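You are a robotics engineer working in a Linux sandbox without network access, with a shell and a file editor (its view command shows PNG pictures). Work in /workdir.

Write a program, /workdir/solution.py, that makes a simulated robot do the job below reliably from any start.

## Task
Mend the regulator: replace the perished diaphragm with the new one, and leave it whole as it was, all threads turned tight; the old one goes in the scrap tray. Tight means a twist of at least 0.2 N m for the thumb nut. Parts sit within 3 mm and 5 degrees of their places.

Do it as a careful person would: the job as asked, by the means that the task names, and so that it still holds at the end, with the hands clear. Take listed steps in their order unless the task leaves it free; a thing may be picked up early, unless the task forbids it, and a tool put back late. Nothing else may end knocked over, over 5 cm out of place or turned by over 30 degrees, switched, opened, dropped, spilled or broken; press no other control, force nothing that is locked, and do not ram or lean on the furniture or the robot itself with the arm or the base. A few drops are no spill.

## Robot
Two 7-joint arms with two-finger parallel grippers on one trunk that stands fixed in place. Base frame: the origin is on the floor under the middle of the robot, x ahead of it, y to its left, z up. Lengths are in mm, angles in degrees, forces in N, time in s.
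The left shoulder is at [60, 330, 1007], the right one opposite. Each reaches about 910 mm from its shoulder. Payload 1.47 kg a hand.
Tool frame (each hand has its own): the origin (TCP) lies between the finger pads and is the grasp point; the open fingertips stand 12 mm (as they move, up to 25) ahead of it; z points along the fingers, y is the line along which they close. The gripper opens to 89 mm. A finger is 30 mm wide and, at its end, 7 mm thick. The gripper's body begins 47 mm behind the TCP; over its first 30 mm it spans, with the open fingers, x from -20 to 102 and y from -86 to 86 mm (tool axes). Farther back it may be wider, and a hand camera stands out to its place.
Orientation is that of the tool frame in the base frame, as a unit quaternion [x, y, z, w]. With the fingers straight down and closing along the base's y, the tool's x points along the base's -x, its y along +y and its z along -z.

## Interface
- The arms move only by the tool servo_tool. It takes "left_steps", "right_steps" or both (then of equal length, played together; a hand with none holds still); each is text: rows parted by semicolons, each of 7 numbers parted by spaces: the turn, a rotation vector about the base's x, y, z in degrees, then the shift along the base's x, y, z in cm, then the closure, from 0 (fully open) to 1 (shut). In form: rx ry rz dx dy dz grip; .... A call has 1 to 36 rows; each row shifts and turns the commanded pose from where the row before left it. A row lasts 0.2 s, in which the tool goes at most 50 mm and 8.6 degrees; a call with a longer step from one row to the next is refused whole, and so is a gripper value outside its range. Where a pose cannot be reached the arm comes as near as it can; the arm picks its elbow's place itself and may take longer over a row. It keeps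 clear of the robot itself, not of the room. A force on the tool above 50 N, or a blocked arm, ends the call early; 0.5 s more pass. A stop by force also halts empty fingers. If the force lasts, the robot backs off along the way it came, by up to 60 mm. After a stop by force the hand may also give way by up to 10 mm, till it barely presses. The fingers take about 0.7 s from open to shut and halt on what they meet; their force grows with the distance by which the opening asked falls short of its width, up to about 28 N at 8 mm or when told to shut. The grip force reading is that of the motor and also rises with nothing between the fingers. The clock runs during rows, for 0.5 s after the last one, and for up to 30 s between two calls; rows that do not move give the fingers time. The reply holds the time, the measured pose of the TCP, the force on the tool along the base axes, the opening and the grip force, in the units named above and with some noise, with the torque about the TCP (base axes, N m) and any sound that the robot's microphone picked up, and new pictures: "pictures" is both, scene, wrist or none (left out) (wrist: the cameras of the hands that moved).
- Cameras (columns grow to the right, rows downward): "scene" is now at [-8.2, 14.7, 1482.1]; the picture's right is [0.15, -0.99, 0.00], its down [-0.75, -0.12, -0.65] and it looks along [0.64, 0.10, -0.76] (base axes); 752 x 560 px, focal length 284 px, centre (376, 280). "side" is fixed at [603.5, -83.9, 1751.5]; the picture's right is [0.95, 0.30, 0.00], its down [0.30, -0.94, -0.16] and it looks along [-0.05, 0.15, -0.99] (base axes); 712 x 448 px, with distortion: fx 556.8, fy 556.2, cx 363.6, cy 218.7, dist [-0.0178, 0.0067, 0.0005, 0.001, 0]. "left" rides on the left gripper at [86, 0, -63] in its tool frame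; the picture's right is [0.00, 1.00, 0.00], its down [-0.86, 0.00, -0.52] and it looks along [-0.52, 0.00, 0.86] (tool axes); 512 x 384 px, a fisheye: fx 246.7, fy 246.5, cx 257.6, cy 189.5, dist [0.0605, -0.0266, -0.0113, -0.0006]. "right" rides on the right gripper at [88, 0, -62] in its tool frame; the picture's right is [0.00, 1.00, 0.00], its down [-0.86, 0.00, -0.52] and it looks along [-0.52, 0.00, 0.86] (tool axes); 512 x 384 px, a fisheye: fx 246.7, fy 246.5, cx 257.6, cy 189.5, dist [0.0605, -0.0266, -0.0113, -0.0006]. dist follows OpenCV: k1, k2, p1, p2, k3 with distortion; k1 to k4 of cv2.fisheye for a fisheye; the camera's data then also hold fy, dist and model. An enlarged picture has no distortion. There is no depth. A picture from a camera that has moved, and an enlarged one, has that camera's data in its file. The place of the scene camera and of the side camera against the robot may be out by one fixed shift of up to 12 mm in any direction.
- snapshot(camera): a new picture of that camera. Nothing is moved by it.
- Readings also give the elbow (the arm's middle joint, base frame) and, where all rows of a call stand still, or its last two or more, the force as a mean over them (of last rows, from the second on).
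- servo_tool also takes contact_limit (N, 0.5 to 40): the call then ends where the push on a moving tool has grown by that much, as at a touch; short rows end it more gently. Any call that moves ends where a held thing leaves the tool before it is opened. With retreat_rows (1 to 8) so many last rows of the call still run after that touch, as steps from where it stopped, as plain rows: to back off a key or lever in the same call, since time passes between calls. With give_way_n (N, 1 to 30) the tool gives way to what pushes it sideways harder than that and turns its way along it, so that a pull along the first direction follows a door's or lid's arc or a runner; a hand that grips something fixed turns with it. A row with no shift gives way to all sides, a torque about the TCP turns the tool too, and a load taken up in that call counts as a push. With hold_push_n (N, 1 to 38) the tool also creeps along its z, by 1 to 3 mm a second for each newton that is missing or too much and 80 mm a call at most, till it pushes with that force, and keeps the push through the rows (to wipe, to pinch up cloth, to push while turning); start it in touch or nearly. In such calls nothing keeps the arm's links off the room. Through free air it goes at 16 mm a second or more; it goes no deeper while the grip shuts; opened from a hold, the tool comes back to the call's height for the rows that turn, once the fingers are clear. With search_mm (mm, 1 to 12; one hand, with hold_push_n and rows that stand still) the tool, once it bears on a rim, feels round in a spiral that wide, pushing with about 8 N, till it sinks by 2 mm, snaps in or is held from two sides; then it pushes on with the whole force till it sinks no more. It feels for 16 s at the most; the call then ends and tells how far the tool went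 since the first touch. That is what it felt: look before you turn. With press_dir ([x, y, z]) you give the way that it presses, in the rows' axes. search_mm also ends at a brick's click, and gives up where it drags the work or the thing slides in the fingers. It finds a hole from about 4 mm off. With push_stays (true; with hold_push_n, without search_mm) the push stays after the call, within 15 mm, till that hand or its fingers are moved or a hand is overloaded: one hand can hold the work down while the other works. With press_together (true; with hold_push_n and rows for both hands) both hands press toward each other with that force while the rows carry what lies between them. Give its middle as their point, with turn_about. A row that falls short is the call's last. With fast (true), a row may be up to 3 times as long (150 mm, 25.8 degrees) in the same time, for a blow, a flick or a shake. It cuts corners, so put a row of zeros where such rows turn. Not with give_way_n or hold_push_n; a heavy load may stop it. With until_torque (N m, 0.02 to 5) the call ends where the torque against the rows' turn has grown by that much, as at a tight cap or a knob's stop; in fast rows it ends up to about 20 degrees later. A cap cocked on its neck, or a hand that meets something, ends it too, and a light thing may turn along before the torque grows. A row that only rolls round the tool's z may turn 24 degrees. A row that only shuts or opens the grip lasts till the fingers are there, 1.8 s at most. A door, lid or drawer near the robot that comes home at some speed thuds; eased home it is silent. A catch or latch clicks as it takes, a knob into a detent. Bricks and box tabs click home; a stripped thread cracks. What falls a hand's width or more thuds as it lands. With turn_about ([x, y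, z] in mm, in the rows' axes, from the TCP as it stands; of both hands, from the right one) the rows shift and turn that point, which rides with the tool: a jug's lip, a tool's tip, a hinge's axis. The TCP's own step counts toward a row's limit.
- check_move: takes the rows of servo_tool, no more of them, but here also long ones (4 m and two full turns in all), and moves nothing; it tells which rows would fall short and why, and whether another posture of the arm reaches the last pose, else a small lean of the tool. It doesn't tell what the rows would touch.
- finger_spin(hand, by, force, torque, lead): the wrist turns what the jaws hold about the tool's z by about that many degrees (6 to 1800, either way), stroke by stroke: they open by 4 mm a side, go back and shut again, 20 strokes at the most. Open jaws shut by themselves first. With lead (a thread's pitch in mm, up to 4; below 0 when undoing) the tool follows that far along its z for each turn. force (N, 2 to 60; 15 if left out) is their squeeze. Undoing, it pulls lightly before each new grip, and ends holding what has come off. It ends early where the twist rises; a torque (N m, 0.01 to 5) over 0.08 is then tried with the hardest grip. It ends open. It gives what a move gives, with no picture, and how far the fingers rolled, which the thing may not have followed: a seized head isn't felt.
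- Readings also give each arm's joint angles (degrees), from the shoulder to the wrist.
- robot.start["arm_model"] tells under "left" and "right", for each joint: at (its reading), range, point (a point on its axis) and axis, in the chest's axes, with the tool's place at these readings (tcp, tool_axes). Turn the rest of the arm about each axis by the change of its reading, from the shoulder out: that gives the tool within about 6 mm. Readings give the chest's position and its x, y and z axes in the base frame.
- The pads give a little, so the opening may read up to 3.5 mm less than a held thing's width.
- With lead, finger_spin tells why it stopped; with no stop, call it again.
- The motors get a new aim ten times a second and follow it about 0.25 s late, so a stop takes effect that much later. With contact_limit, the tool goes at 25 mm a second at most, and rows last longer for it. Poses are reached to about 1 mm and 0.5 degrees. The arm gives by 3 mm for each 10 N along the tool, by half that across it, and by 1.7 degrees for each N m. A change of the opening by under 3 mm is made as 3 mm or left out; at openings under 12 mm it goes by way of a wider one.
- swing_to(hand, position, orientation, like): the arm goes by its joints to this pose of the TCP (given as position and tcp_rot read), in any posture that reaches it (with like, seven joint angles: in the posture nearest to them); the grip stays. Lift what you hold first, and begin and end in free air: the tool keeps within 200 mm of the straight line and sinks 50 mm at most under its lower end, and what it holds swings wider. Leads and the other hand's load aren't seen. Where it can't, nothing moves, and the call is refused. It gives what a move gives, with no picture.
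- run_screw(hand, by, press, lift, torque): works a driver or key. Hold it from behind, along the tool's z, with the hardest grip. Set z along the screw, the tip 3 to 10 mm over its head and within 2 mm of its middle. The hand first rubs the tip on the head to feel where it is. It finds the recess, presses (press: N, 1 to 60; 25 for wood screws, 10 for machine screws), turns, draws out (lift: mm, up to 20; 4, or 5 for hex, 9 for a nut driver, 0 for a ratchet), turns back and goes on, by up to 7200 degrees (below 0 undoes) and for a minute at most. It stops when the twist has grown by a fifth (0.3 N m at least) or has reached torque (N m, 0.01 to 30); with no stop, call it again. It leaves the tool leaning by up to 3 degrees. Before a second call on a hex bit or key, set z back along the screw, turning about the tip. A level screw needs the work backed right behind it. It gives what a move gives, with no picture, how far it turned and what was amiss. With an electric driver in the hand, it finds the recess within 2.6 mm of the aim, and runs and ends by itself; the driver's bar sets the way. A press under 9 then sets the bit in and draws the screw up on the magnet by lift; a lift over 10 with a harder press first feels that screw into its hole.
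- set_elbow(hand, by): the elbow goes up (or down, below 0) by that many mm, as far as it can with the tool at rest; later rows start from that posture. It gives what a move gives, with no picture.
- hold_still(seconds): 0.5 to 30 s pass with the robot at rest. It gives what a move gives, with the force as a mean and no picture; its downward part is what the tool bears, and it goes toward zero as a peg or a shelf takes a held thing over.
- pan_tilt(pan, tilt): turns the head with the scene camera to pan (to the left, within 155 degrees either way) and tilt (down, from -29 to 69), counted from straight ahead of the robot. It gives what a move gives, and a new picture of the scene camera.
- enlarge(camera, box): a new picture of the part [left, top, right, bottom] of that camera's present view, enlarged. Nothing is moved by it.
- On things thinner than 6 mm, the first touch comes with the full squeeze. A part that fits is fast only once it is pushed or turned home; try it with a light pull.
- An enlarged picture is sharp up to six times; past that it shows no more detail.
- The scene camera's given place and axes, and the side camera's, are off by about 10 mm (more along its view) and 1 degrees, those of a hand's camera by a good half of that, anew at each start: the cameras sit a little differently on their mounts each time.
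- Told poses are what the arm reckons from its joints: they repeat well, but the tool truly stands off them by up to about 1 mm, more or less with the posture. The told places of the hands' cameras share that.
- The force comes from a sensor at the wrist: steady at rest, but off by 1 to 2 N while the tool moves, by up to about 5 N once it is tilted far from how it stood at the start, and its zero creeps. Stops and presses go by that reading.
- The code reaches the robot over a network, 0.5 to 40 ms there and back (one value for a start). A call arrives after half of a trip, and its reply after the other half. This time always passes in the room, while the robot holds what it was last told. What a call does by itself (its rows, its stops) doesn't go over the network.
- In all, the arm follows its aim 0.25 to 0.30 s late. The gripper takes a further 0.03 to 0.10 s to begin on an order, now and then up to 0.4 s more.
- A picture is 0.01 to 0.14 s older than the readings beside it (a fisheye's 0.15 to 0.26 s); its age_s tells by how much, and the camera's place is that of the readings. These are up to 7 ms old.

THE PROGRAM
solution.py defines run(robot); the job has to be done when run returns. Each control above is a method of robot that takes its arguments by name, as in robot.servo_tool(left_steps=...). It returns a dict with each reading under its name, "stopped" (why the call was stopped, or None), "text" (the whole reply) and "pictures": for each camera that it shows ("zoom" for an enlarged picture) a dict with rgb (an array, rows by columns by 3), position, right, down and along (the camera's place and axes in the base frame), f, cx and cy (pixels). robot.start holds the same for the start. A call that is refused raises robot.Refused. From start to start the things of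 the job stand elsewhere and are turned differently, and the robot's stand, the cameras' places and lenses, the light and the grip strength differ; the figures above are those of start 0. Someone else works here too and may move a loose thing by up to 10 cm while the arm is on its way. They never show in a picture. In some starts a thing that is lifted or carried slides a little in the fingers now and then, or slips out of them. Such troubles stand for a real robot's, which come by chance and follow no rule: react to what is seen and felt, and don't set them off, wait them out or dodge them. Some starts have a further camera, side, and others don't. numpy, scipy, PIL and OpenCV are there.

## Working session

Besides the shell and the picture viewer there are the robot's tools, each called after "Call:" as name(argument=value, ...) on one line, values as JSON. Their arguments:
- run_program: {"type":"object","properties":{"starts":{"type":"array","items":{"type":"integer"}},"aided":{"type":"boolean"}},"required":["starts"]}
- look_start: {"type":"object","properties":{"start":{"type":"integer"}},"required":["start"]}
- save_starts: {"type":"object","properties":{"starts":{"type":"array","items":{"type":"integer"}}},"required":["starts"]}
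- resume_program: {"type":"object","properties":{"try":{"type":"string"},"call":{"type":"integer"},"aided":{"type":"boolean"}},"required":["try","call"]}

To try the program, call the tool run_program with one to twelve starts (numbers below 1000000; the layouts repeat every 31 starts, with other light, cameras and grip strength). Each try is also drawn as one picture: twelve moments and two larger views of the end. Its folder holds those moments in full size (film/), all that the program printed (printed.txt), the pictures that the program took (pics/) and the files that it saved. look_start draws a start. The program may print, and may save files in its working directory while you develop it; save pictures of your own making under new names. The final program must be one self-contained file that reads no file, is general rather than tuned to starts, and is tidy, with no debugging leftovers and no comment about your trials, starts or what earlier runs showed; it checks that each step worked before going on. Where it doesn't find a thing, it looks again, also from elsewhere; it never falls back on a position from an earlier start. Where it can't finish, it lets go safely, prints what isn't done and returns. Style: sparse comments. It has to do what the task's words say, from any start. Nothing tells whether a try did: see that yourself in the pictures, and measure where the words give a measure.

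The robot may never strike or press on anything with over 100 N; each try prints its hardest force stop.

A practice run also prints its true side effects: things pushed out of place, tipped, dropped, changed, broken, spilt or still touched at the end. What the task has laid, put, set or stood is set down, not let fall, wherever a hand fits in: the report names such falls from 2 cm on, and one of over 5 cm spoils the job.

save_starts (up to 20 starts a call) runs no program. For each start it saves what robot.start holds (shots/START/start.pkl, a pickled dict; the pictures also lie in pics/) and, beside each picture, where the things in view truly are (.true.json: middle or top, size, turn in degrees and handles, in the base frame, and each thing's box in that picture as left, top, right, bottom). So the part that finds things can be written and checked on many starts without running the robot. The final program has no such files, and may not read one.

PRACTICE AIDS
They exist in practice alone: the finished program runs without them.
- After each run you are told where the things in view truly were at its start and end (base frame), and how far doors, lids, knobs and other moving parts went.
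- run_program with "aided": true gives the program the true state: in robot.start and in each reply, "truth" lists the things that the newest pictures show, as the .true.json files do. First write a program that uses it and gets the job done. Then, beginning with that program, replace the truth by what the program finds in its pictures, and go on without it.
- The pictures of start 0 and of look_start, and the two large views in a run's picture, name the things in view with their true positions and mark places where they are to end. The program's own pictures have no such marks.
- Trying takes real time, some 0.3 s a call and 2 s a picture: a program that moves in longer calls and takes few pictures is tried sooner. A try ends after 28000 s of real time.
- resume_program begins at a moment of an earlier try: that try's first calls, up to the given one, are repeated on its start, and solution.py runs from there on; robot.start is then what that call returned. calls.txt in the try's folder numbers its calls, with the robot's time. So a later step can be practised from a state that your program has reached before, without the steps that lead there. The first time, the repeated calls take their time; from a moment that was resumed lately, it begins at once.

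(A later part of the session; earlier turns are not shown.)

```bash
cd /workdir && grep -v 'force on the tool changed\|stroke' runs/018_start15/log.txt | cut -c1-330 | sed -n '/== taking off the second/,$p' | head -75
```

```text
  320 #128 == taking off the second nut
  324 #131 pick thumb nut right [ 654.8 -113.6  835.6] y-89 lean -0 roll 0 (26, True, 0)
  328 #133   see thumb nut [ 654.9 -113.7  807.6] y90.9 t0.0 0.99 1.0 | err [-0.1  0.3 -0.4] true yaw -90.0 tilt 0
  331 #136   in hand thumb nut [ 0.01  0.28 28.28] tilt [-0.3  0. ] yaw 0.3 w38.0 [0.99] | err [ 0.2  0.4 -0.3] true yaw -90.0 tilt 0
  331 #136 home thumb nut [ 655.1 -113.6  807.7] y90.9 t0.0
  497 #180 TROUBLE the nut does not come off
  510 #189    hypotheses [(7, np.float32(0.0)), (119, 0.32), (121, 0.28), (86, 0.25), (114, 0.23), (77, 0.29), (121, 0.28)]
  510 #189   examine thumb nut [ 646.3 -122.9  824.1] y-111.4 t119.1 0.32 | err [-7.9 -1.9 -1.8] true yaw -176.0 tilt 0
  518 #193    hypotheses [(12, 0.26), (125, 0.32), (123, 0.28), (106, 0.27), (87, 0.26), (53, 0.31), (44, 0.26)]
  518 #193   examine thumb nut [ 647.7 -113.1  820.7] y179.9 t125.4 0.32 | err [-0.8  0.7 -6. ] true yaw -176.0 tilt 0
  537 #203    hypotheses [(2, np.float32(0.0))]
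  537 #203   examine thumb nut [ 786.1 -146.6  739.3] y-0.0 t1.5 0.0 | err [130.9 -32.7 -74.7] true yaw -176.0 tilt 0
  545 #207    hypotheses [(1, np.float32(0.0))]
  545 #207   examine thumb nut [544.  -24.6 739.8] y0.0 t0.8 0.0 | err [-1.1  0.5 -0.2] true yaw -145.0 tilt 0
  553 #211    hypotheses [(2, np.float32(0.33))]
  553 #211   examine thumb nut [652.8 -12.5 738.8] y-0.0 t2.3 0.33 | err [108.   12.8  -1.2] true yaw -145.0 tilt 0
  579 #224    hypotheses [(12, np.float32(0.22)), (94, np.float32(0.08)), (90, np.float32(0.1)), (107, np.float32(0.1)), (112, 0.38), (110, np.float32(0.1)), (76, np.float32(0.07))]
  579 #224   examine thumb nut [642.6 -38.2 756. ] y-155.2 t112.1 0.38 | err [ -5.   75.9 -69. ] true yaw -176.0 tilt 0
  591 #230    hypotheses [(3, np.float32(0.0))]
  591 #230   examine thumb nut [707.1 -52.1 740.9] y0.0 t2.9 0.0 | err [ 51.7  62.  -73.1] true yaw -176.0 tilt 0
  599 #234    hypotheses [(9, np.float32(0.0))]
  599 #234   examine thumb nut [679.2 -57.4 741.1] y-0.3 t9.1 0.0 | err [ 23.2  55.8 -73. ] true yaw -176.0 tilt 0
  606 #238    hypotheses [(2, np.float32(0.0))]
  606 #238   examine thumb nut [543.1 -24.2 739.3] y-0.0 t1.6 0.0 | err [-1.7  0.8 -0.7] true yaw -145.0 tilt 0
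  621 #244    hypotheses [(6, np.float32(0.0)), (125, 0.38), (119, 0.26), (96, 0.32), (59, 0.35), (130, 0.29), (138, 0.37)]
  621 #244   examine thumb nut [ 649.7 -118.7  829.8] y-145.5 t125.3 0.38 | err [-0.1 -0.7  3.1] true yaw -176.0 tilt 0
  629 #248    hypotheses [(4, np.float32(0.0)), (108, 0.26), (55, 0.18), (106, 0.54), (64, 0.32), (79, 0.39), (90, 0.41)]
  629 #248   examine thumb nut [ 655.9 -120.6  826.3] y-105.6 t106.2 0.54 | err [4.4 0.2 2.1] true yaw -176.0 tilt 0
  647 #254 pick thumb nut left [ 658.7 -102.   844.9] y67 lean 45 roll -14 (np.int64(26), np.False_, np.float64(128.46285129042013))
  651 #256   see thumb nut [ 647.3 -124.5  826.2] y-117.7 t106.2 0.37 0.82 | err [-4.1 -3.7  2. ] true yaw -176.0 tilt 0
  660 #261     reply: left hand out of reach, approached as far as the arm can: row 11 (row 11: the arm would meet the other arm; short by 9.0 mm and 5.0 degrees)
  660 #261 TROUBLE the left arm fell short of its goal
  661 #262     reply: left hand out of reach, approached as far as the arm can: row 5 (row 5: the arm is stretched; short by 22.0 mm and 0.0 degrees)
  661 #262 TROUBLE the left arm fell short of its goal
  675 #268 set down thumb nut [564.5  92.1 768.8] y89.9 t19.7 w27.2 f[0.0, 0.4, 0.0] tq[-0.04, 0.0, 0.0] True -0.5
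  689 #277    hypotheses [(0, 0.87), (64, 0.37), (164, 0.27), (1, 0.87), (147, 0.22), (1, 0.87), (117, 0.24)]
  689 #277   examine thumb nut [561.5 124.2 739.8] y-0.0 t0.4 0.87 | err [ 0.5  0.1 -0.2] true yaw -147.0 tilt 0
  689 #277 == taking off the cover
  700 #283 pick cover right [654.1 -69.6 835.1] y-89 lean -0 roll 0 (np.int64(34), np.True_, np.float64(0.04710663660303922))
  704 #285   see cover [654.7 -68.2 799.8] y91.4 t0.0 0.77 1.0 | err [-0.3  0.8 -0.2] true yaw -90.0 tilt 0
  708 #288   in hand cover [-0.35 -0.06 35.47] tilt [0.1 0.4] yaw -0.3 w46.0 [0.71] | err [-0.   0.3 -0.7] true yaw -90.0 tilt 0
  708 #288 home cover [655.  -68.8 799.3] y91.2 t0.0
  718 #293 set down cover [ 549.5 -134.2  775.1] y-88.6 t0.1 w34.5 f[-0.5, -0.8, 0.0] tq[0.1, -0.11, 0.01] True -0.3
  722 #296   see cover [ 549.4 -134.5  739.7] y91.2 t0.0 0.85 1.0 | err [-0.6  0.5 -0.3] true yaw -90.0 tilt 0
  722 #296 == measuring the recess
  722 #296 == scrapping the old diaphragm
  722 #296 pick old diaphragm left [654.1 -69.6 828.7] y91 lean -0 roll 0 (np.int64(12), np.True_, np.float64(0.04710663660303993))
  732 #302   see old diaphragm [655.8 -69.5 794.7] y90.9 t0.0 0.93 0.95 | err [ 0.8  0.5 -0.3] true yaw -90.0 tilt 0
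  735 #305   in hand old diaphragm [ 0.36  0.06 34.58] tilt [-0.  -0.1] yaw 0.1 w23.7 [0.85] | err [ 0.7  0.3 -0.5] true yaw -90.0 tilt 0
  735 #305 home old diaphragm [655.7 -69.7 794.5] y90.9 t0.0
  743 #310   see scrap tray [655.5 200.1 739.1] y-0.4 t0.0 0.77 1.0 | err [ 0.5  0.1 -0.9] true yaw -90.0 tilt 0
  750 #313 set down old diaphragm [656.  200.2 777.6] y90.0 t0.0 w11.2 f[0.0, 0.6, 0.3] tq[-0.1, -0.05, 0.0] True -0.1
  753 #316   see old diaphragm [656.7 199.6 743.6] y90.9 t0.0 0.98 0.82 | err [ 0.7  0.6 -0.4] true yaw -91.0 tilt 0
  753 #316 == fitting the new diaphragm
  768 #322 pick new diaphragm right [ 602.2 -432.5  770. ] y-81 lean 49 roll 0 (np.int64(51), np.False_, np.float64(206.43732839881744))
  772 #324   see new diaphragm [ 600.4 -418.5  759.2] y114.1 t178.5 0.35 1.0 | err [-0.5  0.2 -2.8] true yaw -113.0 tilt 0
  772 #324 TROUBLE the new diaphragm is no longer where it was
  786 #333    hypotheses [(0, 0.81), (0, 0.81), (180, 0.84), (179, 0.86), (2, 0.84), (179, 0.85), (26, 0.35)]
  786 #333   examine new diaphragm [ 600.3 -418.7  744.6] y30.0 t179.4 0.86 | err [ -0.7   0.2 -17.4] true yaw -113.0 tilt 0
  800 #335 pick new diaphragm right [ 601.8 -432.6  769.6] y-84 lean 50 roll -0 (np.int64(51), np.False_, np.float64(206.56629481041665))
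  805 #337   see new diaphragm [ 601.3 -418.8  759.3] y35.6 t179.4 0.37 1.0 | err [ 0.2  0.1 -2.7] true yaw -113.0 tilt 0
  817 #342     reply: right hand out of reach, approached as far as the arm can: row 25 (row 25: the arm would meet the other arm; short by 25.0 mm and 4.0 degrees)
  817 #342 TROUBLE the right arm fell short of its goal
  819 #343 TROUBLE the right arm fell short of its goal
  832 #349 set down new diaphragm [ 584.9 -250.9  781.5] y-44.9 t35.3 w42.0 f[0.5, -0.8, 0.2] tq[0.06, 0.04, 0.03] True 1.4
  846 #358    hypotheses [(1, 0.82), (179, 0.82), (1, 0.81), (179, 0.84), (3, 0.84), (27, 0.35), (179, 0.84)]
  846 #358   examine new diaphragm [ 622.2 -286.1  744.2] y149.9 t178.6 0.84 | err [ -0.6   0.7 -17.8] true yaw -70.0 tilt 0
  856 #360 pick new diaphragm right [ 621.1 -299.9  769.8] y-94 lean 49 roll 1 (np.int64(51), np.False_, np.float64(206.69647524565357))
  861 #362   see new diaphragm [ 622.5 -286.4  759.3] y131.2 t178.6 0.36 1.0 | err [-0.3  0.4 -2.7] true yaw -70.0 tilt 0
  872 #367     reply: right hand out of reach, approached as far as the arm can: row 19 (row 19: the arm would meet the other arm; short by 20.0 mm and 5.0 degrees)
  872 #367 TROUBLE the right arm fell short of its goal
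  874 #368 TROUBLE the right arm fell short of its goal
  886 #374 set down new diaphragm [ 585.2 -251.1  781.7] y-45.2 t35.0 w42.4 f[0.5, -0.4, 0.2] tq[0.04, 0.04, 0.03] True 1.9
  900 #383    hypotheses [(8, 0.11), (41, 0.45), (139, 0.95), (30, 0.29), (28, 0.29), (143, 0.86), (139, 0.94)]
  900 #383   examine new diaphragm [ 568.9 -226.8  760.2] y116.7 t138.7 0.95 | err [-1.1  1.1 -0.1] true yaw 103.0 tilt 138
```

```bash
cd /workdir; ls; cat build.sh; wc -l src/*.py dev/*.py; cat src/a_*.py src/b_*.py
```

```text
__pycache__
build.sh
dev
pics
runs
sheet.png
shots
solution.py
src
src_v1
src_v2
start0
v.png
v1.png
v2.png
#!/bin/bash
# build.sh dev [extra] | final
cd /workdir
if [ "$1" = final ]; then cat src/*.py | grep -v '#D$' > solution.py
else (cat src/[a-d]_*.py dev/devlog.py src/[e-h]_*.py; [ -n "$2" ] && cat "$2") > solution.py; fi
python3 -m py_compile solution.py && wc -l solution.py
    92 src/a_geom.py
   144 src/b_shapes.py
   265 src/c_vision.py
   175 src/d_arm.py
   181 src/e_plan.py
   200 src/f_find.py
   164 src/g_hand.py
   184 src/h_job.py
   102 dev/base.py
    26 dev/cam.py
    79 dev/devlog.py
    22 dev/e1.py
    23 dev/e10.py
    14 dev/e11.py
    37 dev/e12.py
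    17 dev/e2.py
    20 dev/e3.py
    33 dev/e4.py
    38 dev/e5.py
    71 dev/e6.py
    45 dev/e7.py
    22 dev/e8.py
    17 dev/e9.py
     9 dev/lay.py
    16 dev/mont.py
    11 dev/o1.py
    21 dev/o10.py
    30 dev/o11.py
    19 dev/o12.py
     7 dev/o13.py
    34 dev/o2.py
    32 dev/o3.py
    12 dev/o4.py
    17 dev/o5.py
    16 dev/o6.py
    34 dev/o7.py
    29 dev/o8.py
    12 dev/o9.py
    23 dev/off.py
    26 dev/t1.py
    16 dev/tools_sheet.py
  2335 total
"""Replaces the diaphragm of the water regulator."""
import math
from collections import namedtuple
from functools import cached_property, lru_cache
from itertools import cycle

import cv2
import numpy as np
from scipy.optimize import least_squares
from scipy.spatial.transform import Rotation

UP = np.array([0., 0., 1.])


class Trouble(Exception):
    """A step did not go as it should."""


# Poses are 4 x 4 matrices in mm; angles are in degrees.

def pose(at=(0, 0, 0), turn=(0, 0, 0)):
    m = np.eye(4)
    m[:3, :3] = Rotation.from_rotvec(np.array(turn, float), degrees=True).as_matrix()
    m[:3, 3] = at
    return m


def flat(at, yaw=0.):
    return pose(at, (0, 0, yaw))


def hand_pose(at, yaw, lean=0.):
    """Fingers down; at yaw 0 the hand camera is on the robot's side, and a lean raises it."""
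    return flat(at, yaw) @ pose(turn=(0, 180 + lean, 0))


def place_of(m):
    return m[:3, 3].copy()


def shifted(m, by):
    return pose(by) @ m


def turned(m, turn, about=None):
    about = place_of(m) if about is None else np.asarray(about)
    return pose(about, turn) @ pose(-about) @ m


def backed_off(tool, by):
    return tool @ pose((0, 0, -by))


def apply(m, points):
    return np.asarray(points, float) @ m[:3, :3].T + m[:3, 3]


def inverse(m):
    return np.linalg.inv(m)


def turn_between(a, b):
    return Rotation.from_matrix(b[:3, :3] @ a[:3, :3].T).as_rotvec(degrees=True)


def wrap(angle, period=360):
    return (angle + period / 2) % period - period / 2


def yaw_of(m):
    return math.degrees(math.atan2(m[1, 0], m[0, 0]))


def hand_yaw(m):
    return np.degrees(np.arctan2(-m[..., 0, 1], m[..., 1, 1]))


def tilt_of(m):
    return math.degrees(math.acos(np.clip(m[2, 2], -1, 1)))


def heading(yaw):
    return np.array([math.cos(math.radians(yaw)), math.sin(math.radians(yaw)), 0.])


def apart(a, b):
    return float(np.linalg.norm(np.asarray(a)[:2] - np.asarray(b)[:2]))


def circle(count):
    angles = np.linspace(0, 2 * np.pi, count, endpoint=False)
    return np.c_[np.cos(angles), np.sin(angles)]


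class Shape:
    """Convex prisms, their corners, and the rims that show as edges."""

    def __init__(self):
        self.points, self.tangents, self.corners = np.zeros((3, 0, 3))
        self.solids = []

    def _rims(self, points, tangents, heights):
        for z in heights:
            self.points = np.vstack([self.points, np.c_[points, np.full(len(points), z)]])
            self.tangents = np.vstack([self.tangents, np.c_[tangents, np.zeros(len(points))]])

    def ring(self, radius, *heights, x=0.):
        out = circle(int(24 + 2 * radius))
        self._rims(out * radius + [x, 0], out[:, ::-1] * [-1, 1], heights)
        return self

    def outline(self, corners, *heights, skip=4.):
        corners = np.array(corners, float)
        for a, b in zip(corners, np.roll(corners, -1, 0)):
            length = np.linalg.norm(b - a)
            steps = np.linspace(skip, length - skip, int(length / 2.5))[:, None]
            along = (b - a) / length
            self._rims(a + steps * along, np.tile(along, (len(steps), 1)), heights)
        return self

    def prism(self, corners, low, high):
        corners = np.array(corners, float)
        normals = (np.roll(corners, -1, 0) - corners)[:, ::-1] * [1, -1]
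        normals /= np.linalg.norm(normals, axis=1)[:, None]
        sides = np.c_[normals, np.zeros(len(normals)), (normals * corners).sum(1)]
        self.solids.append(np.vstack([sides, [0, 0, 1, high], [0, 0, -1, -low]]))
        self.corners = np.vstack([self.corners, *(np.c_[corners, np.full(len(corners), z)] for z in (low, high))])
        return self

    def cylinder(self, radius, low, high, x=0.):
        return self.prism(circle(24) * radius * 1.008 + [x, 0], low, high)

    def add(self, other, at=np.eye(4)):
        self.points = np.vstack([self.points, apply(at, other.points)])
        self.corners = np.vstack([self.corners, apply(at, other.corners)])
        self.tangents = np.vstack([self.tangents, other.tangents @ at[:3, :3].T])
        for planes in other.solids:
            normals = planes[:, :3] @ at[:3, :3].T
            self.solids.append(np.c_[normals, planes[:, 3] + normals @ at[:3, 3]])
        return self

    def narrowed(self, factor):
        shape, scale = Shape(), np.array([1, factor, 1])
        shape.points, shape.tangents = self.points * scale, self.tangents * scale
        shape.solids = [planes / [*scale, 1] for planes in self.solids]
        return shape

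    def lowest(self, at):
        return apply(at, self.corners)[:, 2].min()

    def hides(self, eye, points):
        hidden = np.zeros(len(points), bool)
        for planes in self.solids:
            inside = planes[:, 3] - 0.25 - points @ planes[:, :3].T
            rate = (eye - points) @ planes[:, :3].T + 1e-9
            t = inside / rate
            enter = np.where(rate < 0, t, 0).max(1)
            leave = np.where(rate > 0, t, 1).min(1)
            hidden |= enter < leave
        return hidden

    def gap(self, points):
        """How far the points stay from the solids; heights are well known, so a gap on top counts fourfold."""
        return min(((points @ planes[:, :3].T - planes[:, 3]) * (1 + 3 * np.maximum(planes[:, 2], 0) ** 2))
                   .max(1).min() for planes in self.solids)


def box(x0, x1, y0, y1):
    return [(x1, y0), (x1, y1), (x0, y1), (x0, y0)]


# The parts, each with its foot at z = 0.
FLANGE = 8.
TRAY_FLOOR = 4.
STUD_X = 44.
OCTAGON = [(57, -11.3), (57, 11.3), (16.2, 32), (-16.2, 32), (-57, 11.3), (-57, -11.3), (-16.2, -32), (16.2, -32)]
NUT = Shape().ring(12.25, 16).ring(3.25, 16).cylinder(13, 6, 16).cylinder(8, 0, 6)
NUT_BELOW = Shape().ring(12.6, 6.3).ring(7.6, 0).ring(3.25, 0).ring(8, 5.9)
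COVER = (Shape().outline(OCTAGON, 0, FLANGE).prism(OCTAGON, 0, FLANGE)
         .ring(3.5, FLANGE, x=STUD_X).ring(3.5, FLANGE, x=-STUD_X)
         .ring(17, 24).cylinder(17, FLANGE, 24).ring(14, 28).cylinder(14, 24, 28))
COVER_BELOW = Shape().ring(3.5, 0, x=STUD_X).ring(3.5, 0, x=-STUD_X)
DIAPHRAGM = (Shape().ring(25.5, 1, 4.4).ring(21.9, 4.9).cylinder(25.5, 1, 2.5)
             .ring(10.1, 5.7).cylinder(10, 0, 5.7).ring(5.5, 22).cylinder(6, 0, 21))
TRAY = (Shape().outline(box(-65, 65, -55, 55), 28, skip=12).outline(box(-62, 62, -52, 52), 28, skip=12)
        .prism(box(-65, -59, -55, 55), 0, 28).prism(box(59, 65, -55, 55), 0, 28)
        .prism(box(-65, 65, -55, -49), 0, 28).prism(box(-65, 65, 49, 55), 0, 28)
        .prism(box(-65, 65, -55, 55), 0, TRAY_FLOOR))

# The regulator and what is round it, from the middle of the seat: the face on which the cover rests.
SEAT_HEIGHT = 60.
BOARD_TOP = -40.
RECESS_DEPTH = 5.
STUD_TOP = 17.8
PITCH = 1.
WHOLE = Shape().add(COVER).add(NUT, pose((STUD_X, 0, FLANGE))).add(NUT, pose((-STUD_X, 0, FLANGE)))
PIPES = Shape().prism(box(50, 90, -15, 15), -36, -8).prism(box(-90, -50, -15, 15), -36, -8)
BODY = (Shape().prism(box(-100, 100, -45, 45), -SEAT_HEIGHT, BOARD_TOP).prism(OCTAGON, BOARD_TOP, 0).add(PIPES)
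        .cylinder(4, 0, STUD_TOP, x=STUD_X).cylinder(4, 0, STUD_TOP, x=-STUD_X))
CARDS = Shape().add(Shape().prism(box(0, 200, -900, 900), -100, 400), pose((0, 0, -SEAT_HEIGHT), (0, 18, 0)))
CARDS_BEHIND = 112.
WORK_AREA = np.array([(-190, -700), (150, 410)])

FULL_WIDTH = 89.


def tip_ahead(width):
    return float(np.interp(width, [0, 12, 26, 40, 60, FULL_WIDTH], [24.2, 25, 24.9, 24, 20.9, 12]))


def finger_boxes(width):
    """The fingers as boxes (x0, x1, y0, y1, z0, z1) in the tool frame."""
    tip, half, boxes = tip_ahead(width), width / 2, []
    for thick, z0, z1 in ((8, tip - 14, tip), (15, tip - 34, tip - 14), (32, tip - 48, tip - 34), (52, -65, tip - 48)):
        boxes += [(-15.5, 15.5, half - 0.7, half + thick, z0, z1), (-15.5, 15.5, -half - thick, 0.7 - half, z0, z1)]
    return boxes


def fingers(width):
    shape = Shape()
    for x0, x1, y0, y1, z0, z1 in finger_boxes(width):
        shape.prism(box(x0 - 0.5, x1 + 0.5, y0, y1), z0, z1 + 1)
    return shape


@lru_cache
def hand_points(width):
    """Points on the fingers, the palm, the wrist and the camera, closer together toward the tips."""
    rest = [(-25, 30, -55, 55, -100, -42), (-45, 45, -60, 60, -300, -100), (60, 104, -18, 18, -120, -47)]
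    points = []
    for bounds in np.reshape(finger_boxes(width) + rest, (-1, 3, 2)):
        spacing = 4 + 0.12 * (tip_ahead(width) - bounds[2, 1])
        lines = [np.linspace(low, high, 2 + int((high - low) / spacing)) for low, high in bounds]
        cells = np.stack(np.meshgrid(*lines), -1).reshape(-1, 3)
        points.append(cells[((cells == bounds[:, 0]) | (cells == bounds[:, 1])).any(1)])
    return np.vstack(points)
```

```bash
cd /workdir; cat src/c_*.py
```

```text
# Colours as log(red / green), log(blue / green), once the bench's paint is brought to its own.
TINTS = {'bench': (-0.09, -0.25), 'grey': (0.01, -0.05), 'dun': (0.09, -0.17), 'wood': (0.26, -0.42),
         'brass': (0.21, -0.8), 'blue': (-0.33, 0.38), 'red': (0.9, -0.22)}


class View:
    """A picture and its camera; mount corrects the camera's told place."""

    def __init__(self, picture, mount=None):
        self.picture = picture
        self.rgb = picture['rgb']
        self.told = np.eye(4)
        self.told[:3] = np.array([picture[k] for k in ('right', 'down', 'along', 'position')]).T
        self.mount = np.eye(4) if mount is None else mount
        self.fingers, self.lookalikes = Shape(), Shape()

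    @property
    def camera(self):
        return self.told @ self.mount

    @property
    def eye(self):
        return place_of(self.camera)

    @cached_property
    def lab(self):
        return cv2.GaussianBlur(cv2.cvtColor(self.rgb.astype(np.float32) / 255, cv2.COLOR_RGB2Lab), (0, 0), 1.0)

    @cached_property
    def tints(self):
        """For each pixel, 1 in the layer of the nearest tint."""
        level = np.log(cv2.GaussianBlur(self.rgb.astype(np.float32), (0, 0), 1.0) + 8)
        ratio = level[..., [0, 2]] - level[..., [1]]
        green = -ratio.mean(2)
        paint = (green > 0.11) & (green < 0.28) & (ratio[..., 0] < 0) & (ratio[..., 1] > -0.45)
        if paint.mean() > 0.02:
            ratio += TINTS['bench'] - np.median(ratio[paint], 0)
        nearest = np.linalg.norm(ratio[:, :, None] - list(TINTS.values()), axis=3).argmin(2)
        return {name: (nearest == i).astype(np.float32) for i, name in enumerate(TINTS)}

    def tinted(self, points, **weights):
        pixels = self.pixels(points)
        layer = sum(weight * self.tints[name] for name, weight in weights.items())
        beyond = self.eye + 1.2 * (points.reshape(-1, 3) - self.eye)
        hidden = self.fingers.hides(self.eye, beyond) | self.lookalikes.hides(self.eye, beyond)
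        return sample(layer, pixels) * (self.shows(pixels) & ~hidden.reshape(points.shape[:-1]))

    def pixels(self, points, camera=None):
        camera = self.camera if camera is None else camera
        x, y, z = np.moveaxis((np.asarray(points, float) - camera[:3, 3]) @ camera[:3, :3], -1, 0)
        p = self.picture
        if p.get('model') == 'fisheye':
            r = np.hypot(x, y) + 1e-9
            angle = np.minimum(np.arctan2(r, z), 1.4)
            scale = angle * np.polyval([*p['dist'][::-1], 1], angle ** 2) / r
        else:
            scale = 1 / np.maximum(z, 1e-3)
        return np.stack([p['f'] * x * scale + p['cx'] - 0.5,
                         p.get('fy', p['f']) * y * scale + p['cy'] - 0.5], -1)

    def shows(self, pixels, margin=2):
        size = np.array(self.rgb.shape[1::-1])
        return ((pixels > margin) & (pixels < size - 1 - margin)).all(-1)

    def pixels_per_mm(self, point):
        return self.picture['f'] / np.linalg.norm(point - self.eye)

    def edges(self, shape, at):
        """The shape's visible edge points, their pixels and their normals in the picture."""
        points = apply(at, shape.points)
        pixels = self.pixels(points)
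        along = self.pixels(apply(at, shape.points + 0.1 * shape.tangents)) - pixels
        normals = along[:, ::-1] * [1, -1] / (np.linalg.norm(along, axis=1)[:, None] + 1e-9)
        seen = self.shows(pixels) & ~self.fingers.hides(self.eye, points)
        seen &= ~shape.hides(apply(inverse(at), self.eye), shape.points)
        return shape.points[seen], pixels[seen], normals[seen]

    def nearest_edges(self, pixels, normals, window):
        """Offset and contrast of the strongest colour step along each normal."""
        steps = np.arange(-math.ceil(window) - 2, math.ceil(window) + 2.1, 0.5)
        profile = sample(self.lab, pixels[:, None] + normals[:, None] * steps[:, None])
        slope = np.linalg.norm(profile[:, 4:] - profile[:, :-4], axis=2) / 2
        steps = steps[2:-2]
        peak = np.zeros_like(slope)
        peak[:, 1:-1] = slope[:, 1:-1] * ((slope[:, 1:-1] >= slope[:, :-2]) & (slope[:, 1:-1] >= slope[:, 2:]))
        best = np.clip((peak * np.exp(-0.5 * (steps / window) ** 2)).argmax(1), 1, len(steps) - 2)
        rows = np.arange(len(best))
        a, b, c = (slope[rows, best + k] for k in (-1, 0, 1))
        fine = np.clip(0.5 * (a - c) / np.minimum(a - 2 * b + c, -1e-6), -1, 1)
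        return steps[best] + 0.5 * fine, peak[rows, best]


def sample(image, pixels):
    return cv2.remap(image, pixels.astype(np.float32), None, cv2.INTER_LINEAR, borderMode=cv2.BORDER_REPLICATE)


def nudged(m, change, axes):
    """m shifted and turned about its own origin by six numbers given along axes."""
    return shifted(turned(m, axes @ change[3:]), axes @ change[:3])


def fit(shape, start, views, freedom, windows=(2.5, 1.2, 0.7), axes=np.eye(3), mount_freedom=(0,) * 6):
    """Fits a shape's pose, and perhaps the camera mount, to the edges in the views.

    freedom tells how far each of the six numbers may be off. Returns the pose and the
    share of the visible edge points that lie on an edge of the pictures.
    """
    spread = np.array([*freedom, *mount_freedom], float)
    free = spread > 0
    mount = views[0].mount

    def unpack(x):
        change = np.zeros(12)
        change[free] = x * spread[free]
        return nudged(start, change[:6], axes), mount @ pose(change[6:9], change[9:])

    def misses(x):
        at, new_mount = unpack(x)
        return np.concatenate([((view.pixels(apply(at, points), view.told @ new_mount) - goals) * normals).sum(1)
                               for view, points, goals, normals in matches])

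    x, at, support = np.zeros(free.sum()), start, 0.
    for window in windows:
        matches, contrast = [], []
        for view in views:
            points, pixels, normals = view.edges(shape, at)
            if len(points) < 20:
                return start, 0.
            scale = view.pixels_per_mm(place_of(at))
            offsets, strength = view.nearest_edges(pixels, normals, max(window * scale, 2.))
            matches.append((view, points, pixels + normals * offsets[:, None], normals / scale))
            contrast.append(strength)
        contrast = np.concatenate(contrast)
        weight = np.clip((contrast - 0.5) / 2.5, 0, 1)
        for _ in range(3):
            trust = weight / np.sqrt(1 + (misses(x) / (0.25 * window)) ** 2) / 0.5
            x = least_squares(lambda x: np.r_[misses(x) * trust, x], x, method='lm', max_nfev=60).x
        at, new_mount = unpack(x)
        for view in views:
            view.mount = new_mount
        support = float(np.mean((np.abs(misses(x)) < 0.5) & (contrast > 1.2)))
    return at, support


def scan(shape, guesses, view, radius, step=1.):
    """Slides each guess about horizontally; returns the pose that lies best on edges."""
    scale = view.pixels_per_mm(place_of(guesses[0]))
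    blur = max(0.5 * step * scale, 0.6)
    smooth = cv2.GaussianBlur(view.lab, (0, 0), blur)
    gy, gx = np.gradient(smooth, axis=(0, 1))
    tensor = np.dstack([(gx * gx).sum(2), (gx * gy).sum(2), (gy * gy).sum(2)]) * (1 + blur ** 2)
    line = np.arange(-radius, radius + step / 2, step)
    shifts = np.array([(x, y, 0) for x in line for y in line if math.hypot(x, y) <= radius + step])
    best, best_score = guesses[0], -1.
    for guess in guesses:
        points, _, n = view.edges(shape, guess)
        if len(points) < 20:
            continue
        pixels = view.pixels(apply(guess, points) + shifts[:, None])
        xx, xy, yy = np.moveaxis(sample(tensor, pixels), -1, 0)
        across = xx * n[:, 0] ** 2 + 2 * xy * n[:, 0] * n[:, 1] + yy * n[:, 1] ** 2
        score = (across ** 2 / (xx + yy + 1e-6) / (xx + yy + 20) * view.shows(pixels)).mean(1)
        if score.max() > best_score:
            best, best_score = shifted(guess, shifts[score.argmax()]), score.max()
    return best


def grid(centre, half, cell):
    line = np.arange(-half, half + cell / 2, cell)
    return centre + np.stack(np.meshgrid(line, line, [0], indexing='ij'), -1)[:, :, 0]


def disc_mean(values, inner, outer):
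    line = np.arange(-int(outer), int(outer) + 1)
    radius = np.hypot(line, line[:, None])
    kernel = ((radius >= inner) & (radius <= outer)).astype(np.float32)
    return cv2.filter2D(values, -1, kernel / kernel.sum(), borderType=cv2.BORDER_CONSTANT)


def sightings(view, part, centre, half):
    """Rough poses of the part, at the height of centre, by its colour; the likeliest comes first."""
    points = grid(centre + UP * part.waist, half + 2 * part.radius, part.radius / 10)
    own = view.tinted(points, **part.tints)
    around = view.tinted(points, bench=1, **{k: 0.5 for k in ('wood', 'blue') if k not in part.tints})
    score = disc_mean(own, 0, 9) * disc_mean(around, 13, 18) * (1 - disc_mean(own, 13, 18))
    found = []
    while score.max() > 0.03 and len(found) < 4:
        distance = np.linalg.norm(points - points[np.unravel_index(score.argmax(), score.shape)], axis=2)
        cells = points[(distance < 1.2 * part.radius) & (own > 0.5)]
        score[distance < 2.1 * part.radius] = 0
        if len(cells) > 5:
            x, y = np.linalg.eigh(np.cov(cells[:, :2].T))[1][:, 1]
            found.append(flat(cells.mean(0) - UP * part.waist, math.degrees(math.atan2(y, x))))
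    return found


def locate(view, shape, guess, freedom, radius=9, depths=(0,), yaws=(0,), axes=np.eye(3)):
    """Searches round the guess, also along the line of sight, and fits the best match."""
    ray = place_of(guess) - view.eye
    guesses = [turned(shifted(guess, ray / ray[2] * depth), UP * yaw) for depth in depths for yaw in yaws]
    return fit(shape, scan(shape, guesses, view, radius), [view], freedom, axes=axes)


def colour_share(view, part, at):
    """How much of the part's visible face has the part's colour."""
    points = apply(at, np.c_[circle(36) * min(0.65 * part.radius, 24), np.full(36, part.waist)])[None]
    return view.tinted(points, **part.tints).sum() / max(view.tinted(points, **dict.fromkeys(TINTS, 1)).sum(), 1)


def patch_bounds(view, part, centre):
    """Normals of planes through the eye that touch the patch of the part's colour near centre."""
    across, down = np.linalg.svd([centre - view.eye])[2][1:]
    line = np.arange(-2 * part.radius - 35, 2 * part.radius + 35, part.radius / 25)
    points = centre + line[:, None, None] * down + line[None, :, None] * across
    own = (disc_mean(view.tinted(points, **part.tints), 0, 2) > 0.4).astype(np.uint8)
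    joined = cv2.connectedComponents(cv2.dilate(own, np.ones((5, 5), np.uint8)))[1] * own
    near = np.exp(-(np.linalg.norm(points - centre, axis=2) / (part.radius + 30)) ** 2)
    rays = points[(joined == np.bincount(joined.ravel(), (own * near).ravel()).argmax()) & (own > 0)] - view.eye
    if len(rays) < 150:
        return None
    ahead = (centre - view.eye) / np.linalg.norm(centre - view.eye)
    outward = circle(24) @ [across, down]
    normals = outward - ((rays @ outward.T).max(0) / (rays[0] @ ahead))[:, None] * ahead
    return normals / np.linalg.norm(normals, axis=1)[:, None]


def outline_poses(views, part, centre):
    """The poses, however the part may lie, that best fill its patches of colour in the views."""
    bounds = [patch_bounds(view, part, centre) for view in views]
    if any(normals is None for normals in bounds):
        return []
    normals = np.vstack(bounds)
    offsets = np.concatenate([planes @ view.eye for planes, view in zip(bounds, views)])
    spins = (0,) if part.is_round else range(0, 180, 12)
    poses = np.array([flat((0, 0, 0), azimuth) @ pose(turn=(0, tilt, 0)) @ flat((0, 0, 0), spin)
                      for tilt in range(0, 181, 15) for spin in spins
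                      for azimuth in np.linspace(0, 360, 1 + int(24 * math.sin(math.radians(tilt))), endpoint=False)])
    slack = offsets - np.array([(normals @ m[:3, :3] @ part.coloured.T).max(1) for m in poses])
    poses[:, :3, 3] = np.linalg.lstsq(normals, slack.T, rcond=None)[0].T
    misfit = np.abs(poses[:, :3, 3] @ normals.T - slack).mean(1)
    best = []
    for m in poses[np.argsort(misfit)]:
        if len(best) < 6 and all(m[:3, 2] @ other[:3, 2] < 0.9 for other in best):
            best.append(m)
    return best


def best_pose(views, part, rough):
    """The part's pose near a rough one, standing or not, from two views; also how well it fits."""
    yaws = (0,) if part.is_round else range(0, 180, 5)
    guesses = [scan(part.shape, [flat(place_of(rough), yaw) for yaw in yaws], views[0], 36, 1 + part.radius / 60)]
    if part.grips:
        guesses += outline_poses(views, part, part.middle(rough))
    tilt = 10 if part.grips else 0
    mount, found = views[0].mount, []
    for guess in guesses:
        for view in views:
            view.mount = mount
        at, support = fit(part.all_round, guess, views, (4, 4, 4, tilt, tilt, 0 if part.is_round else 6),
                          (4, 2.5, 1.2, 0.7), guess[:3, :3], (1.5, 0, 0, 0, 0, 0))
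        share = max(colour_share(view, part, at) for view in views)
        found.append((at, support * min(1., share / 0.6)))
    DEV.log('   hypotheses', [(round(tilt_of(at)), round(s, 2)) for at, s in found])  #D
    return max(found, key=lambda pair: pair[1])
```

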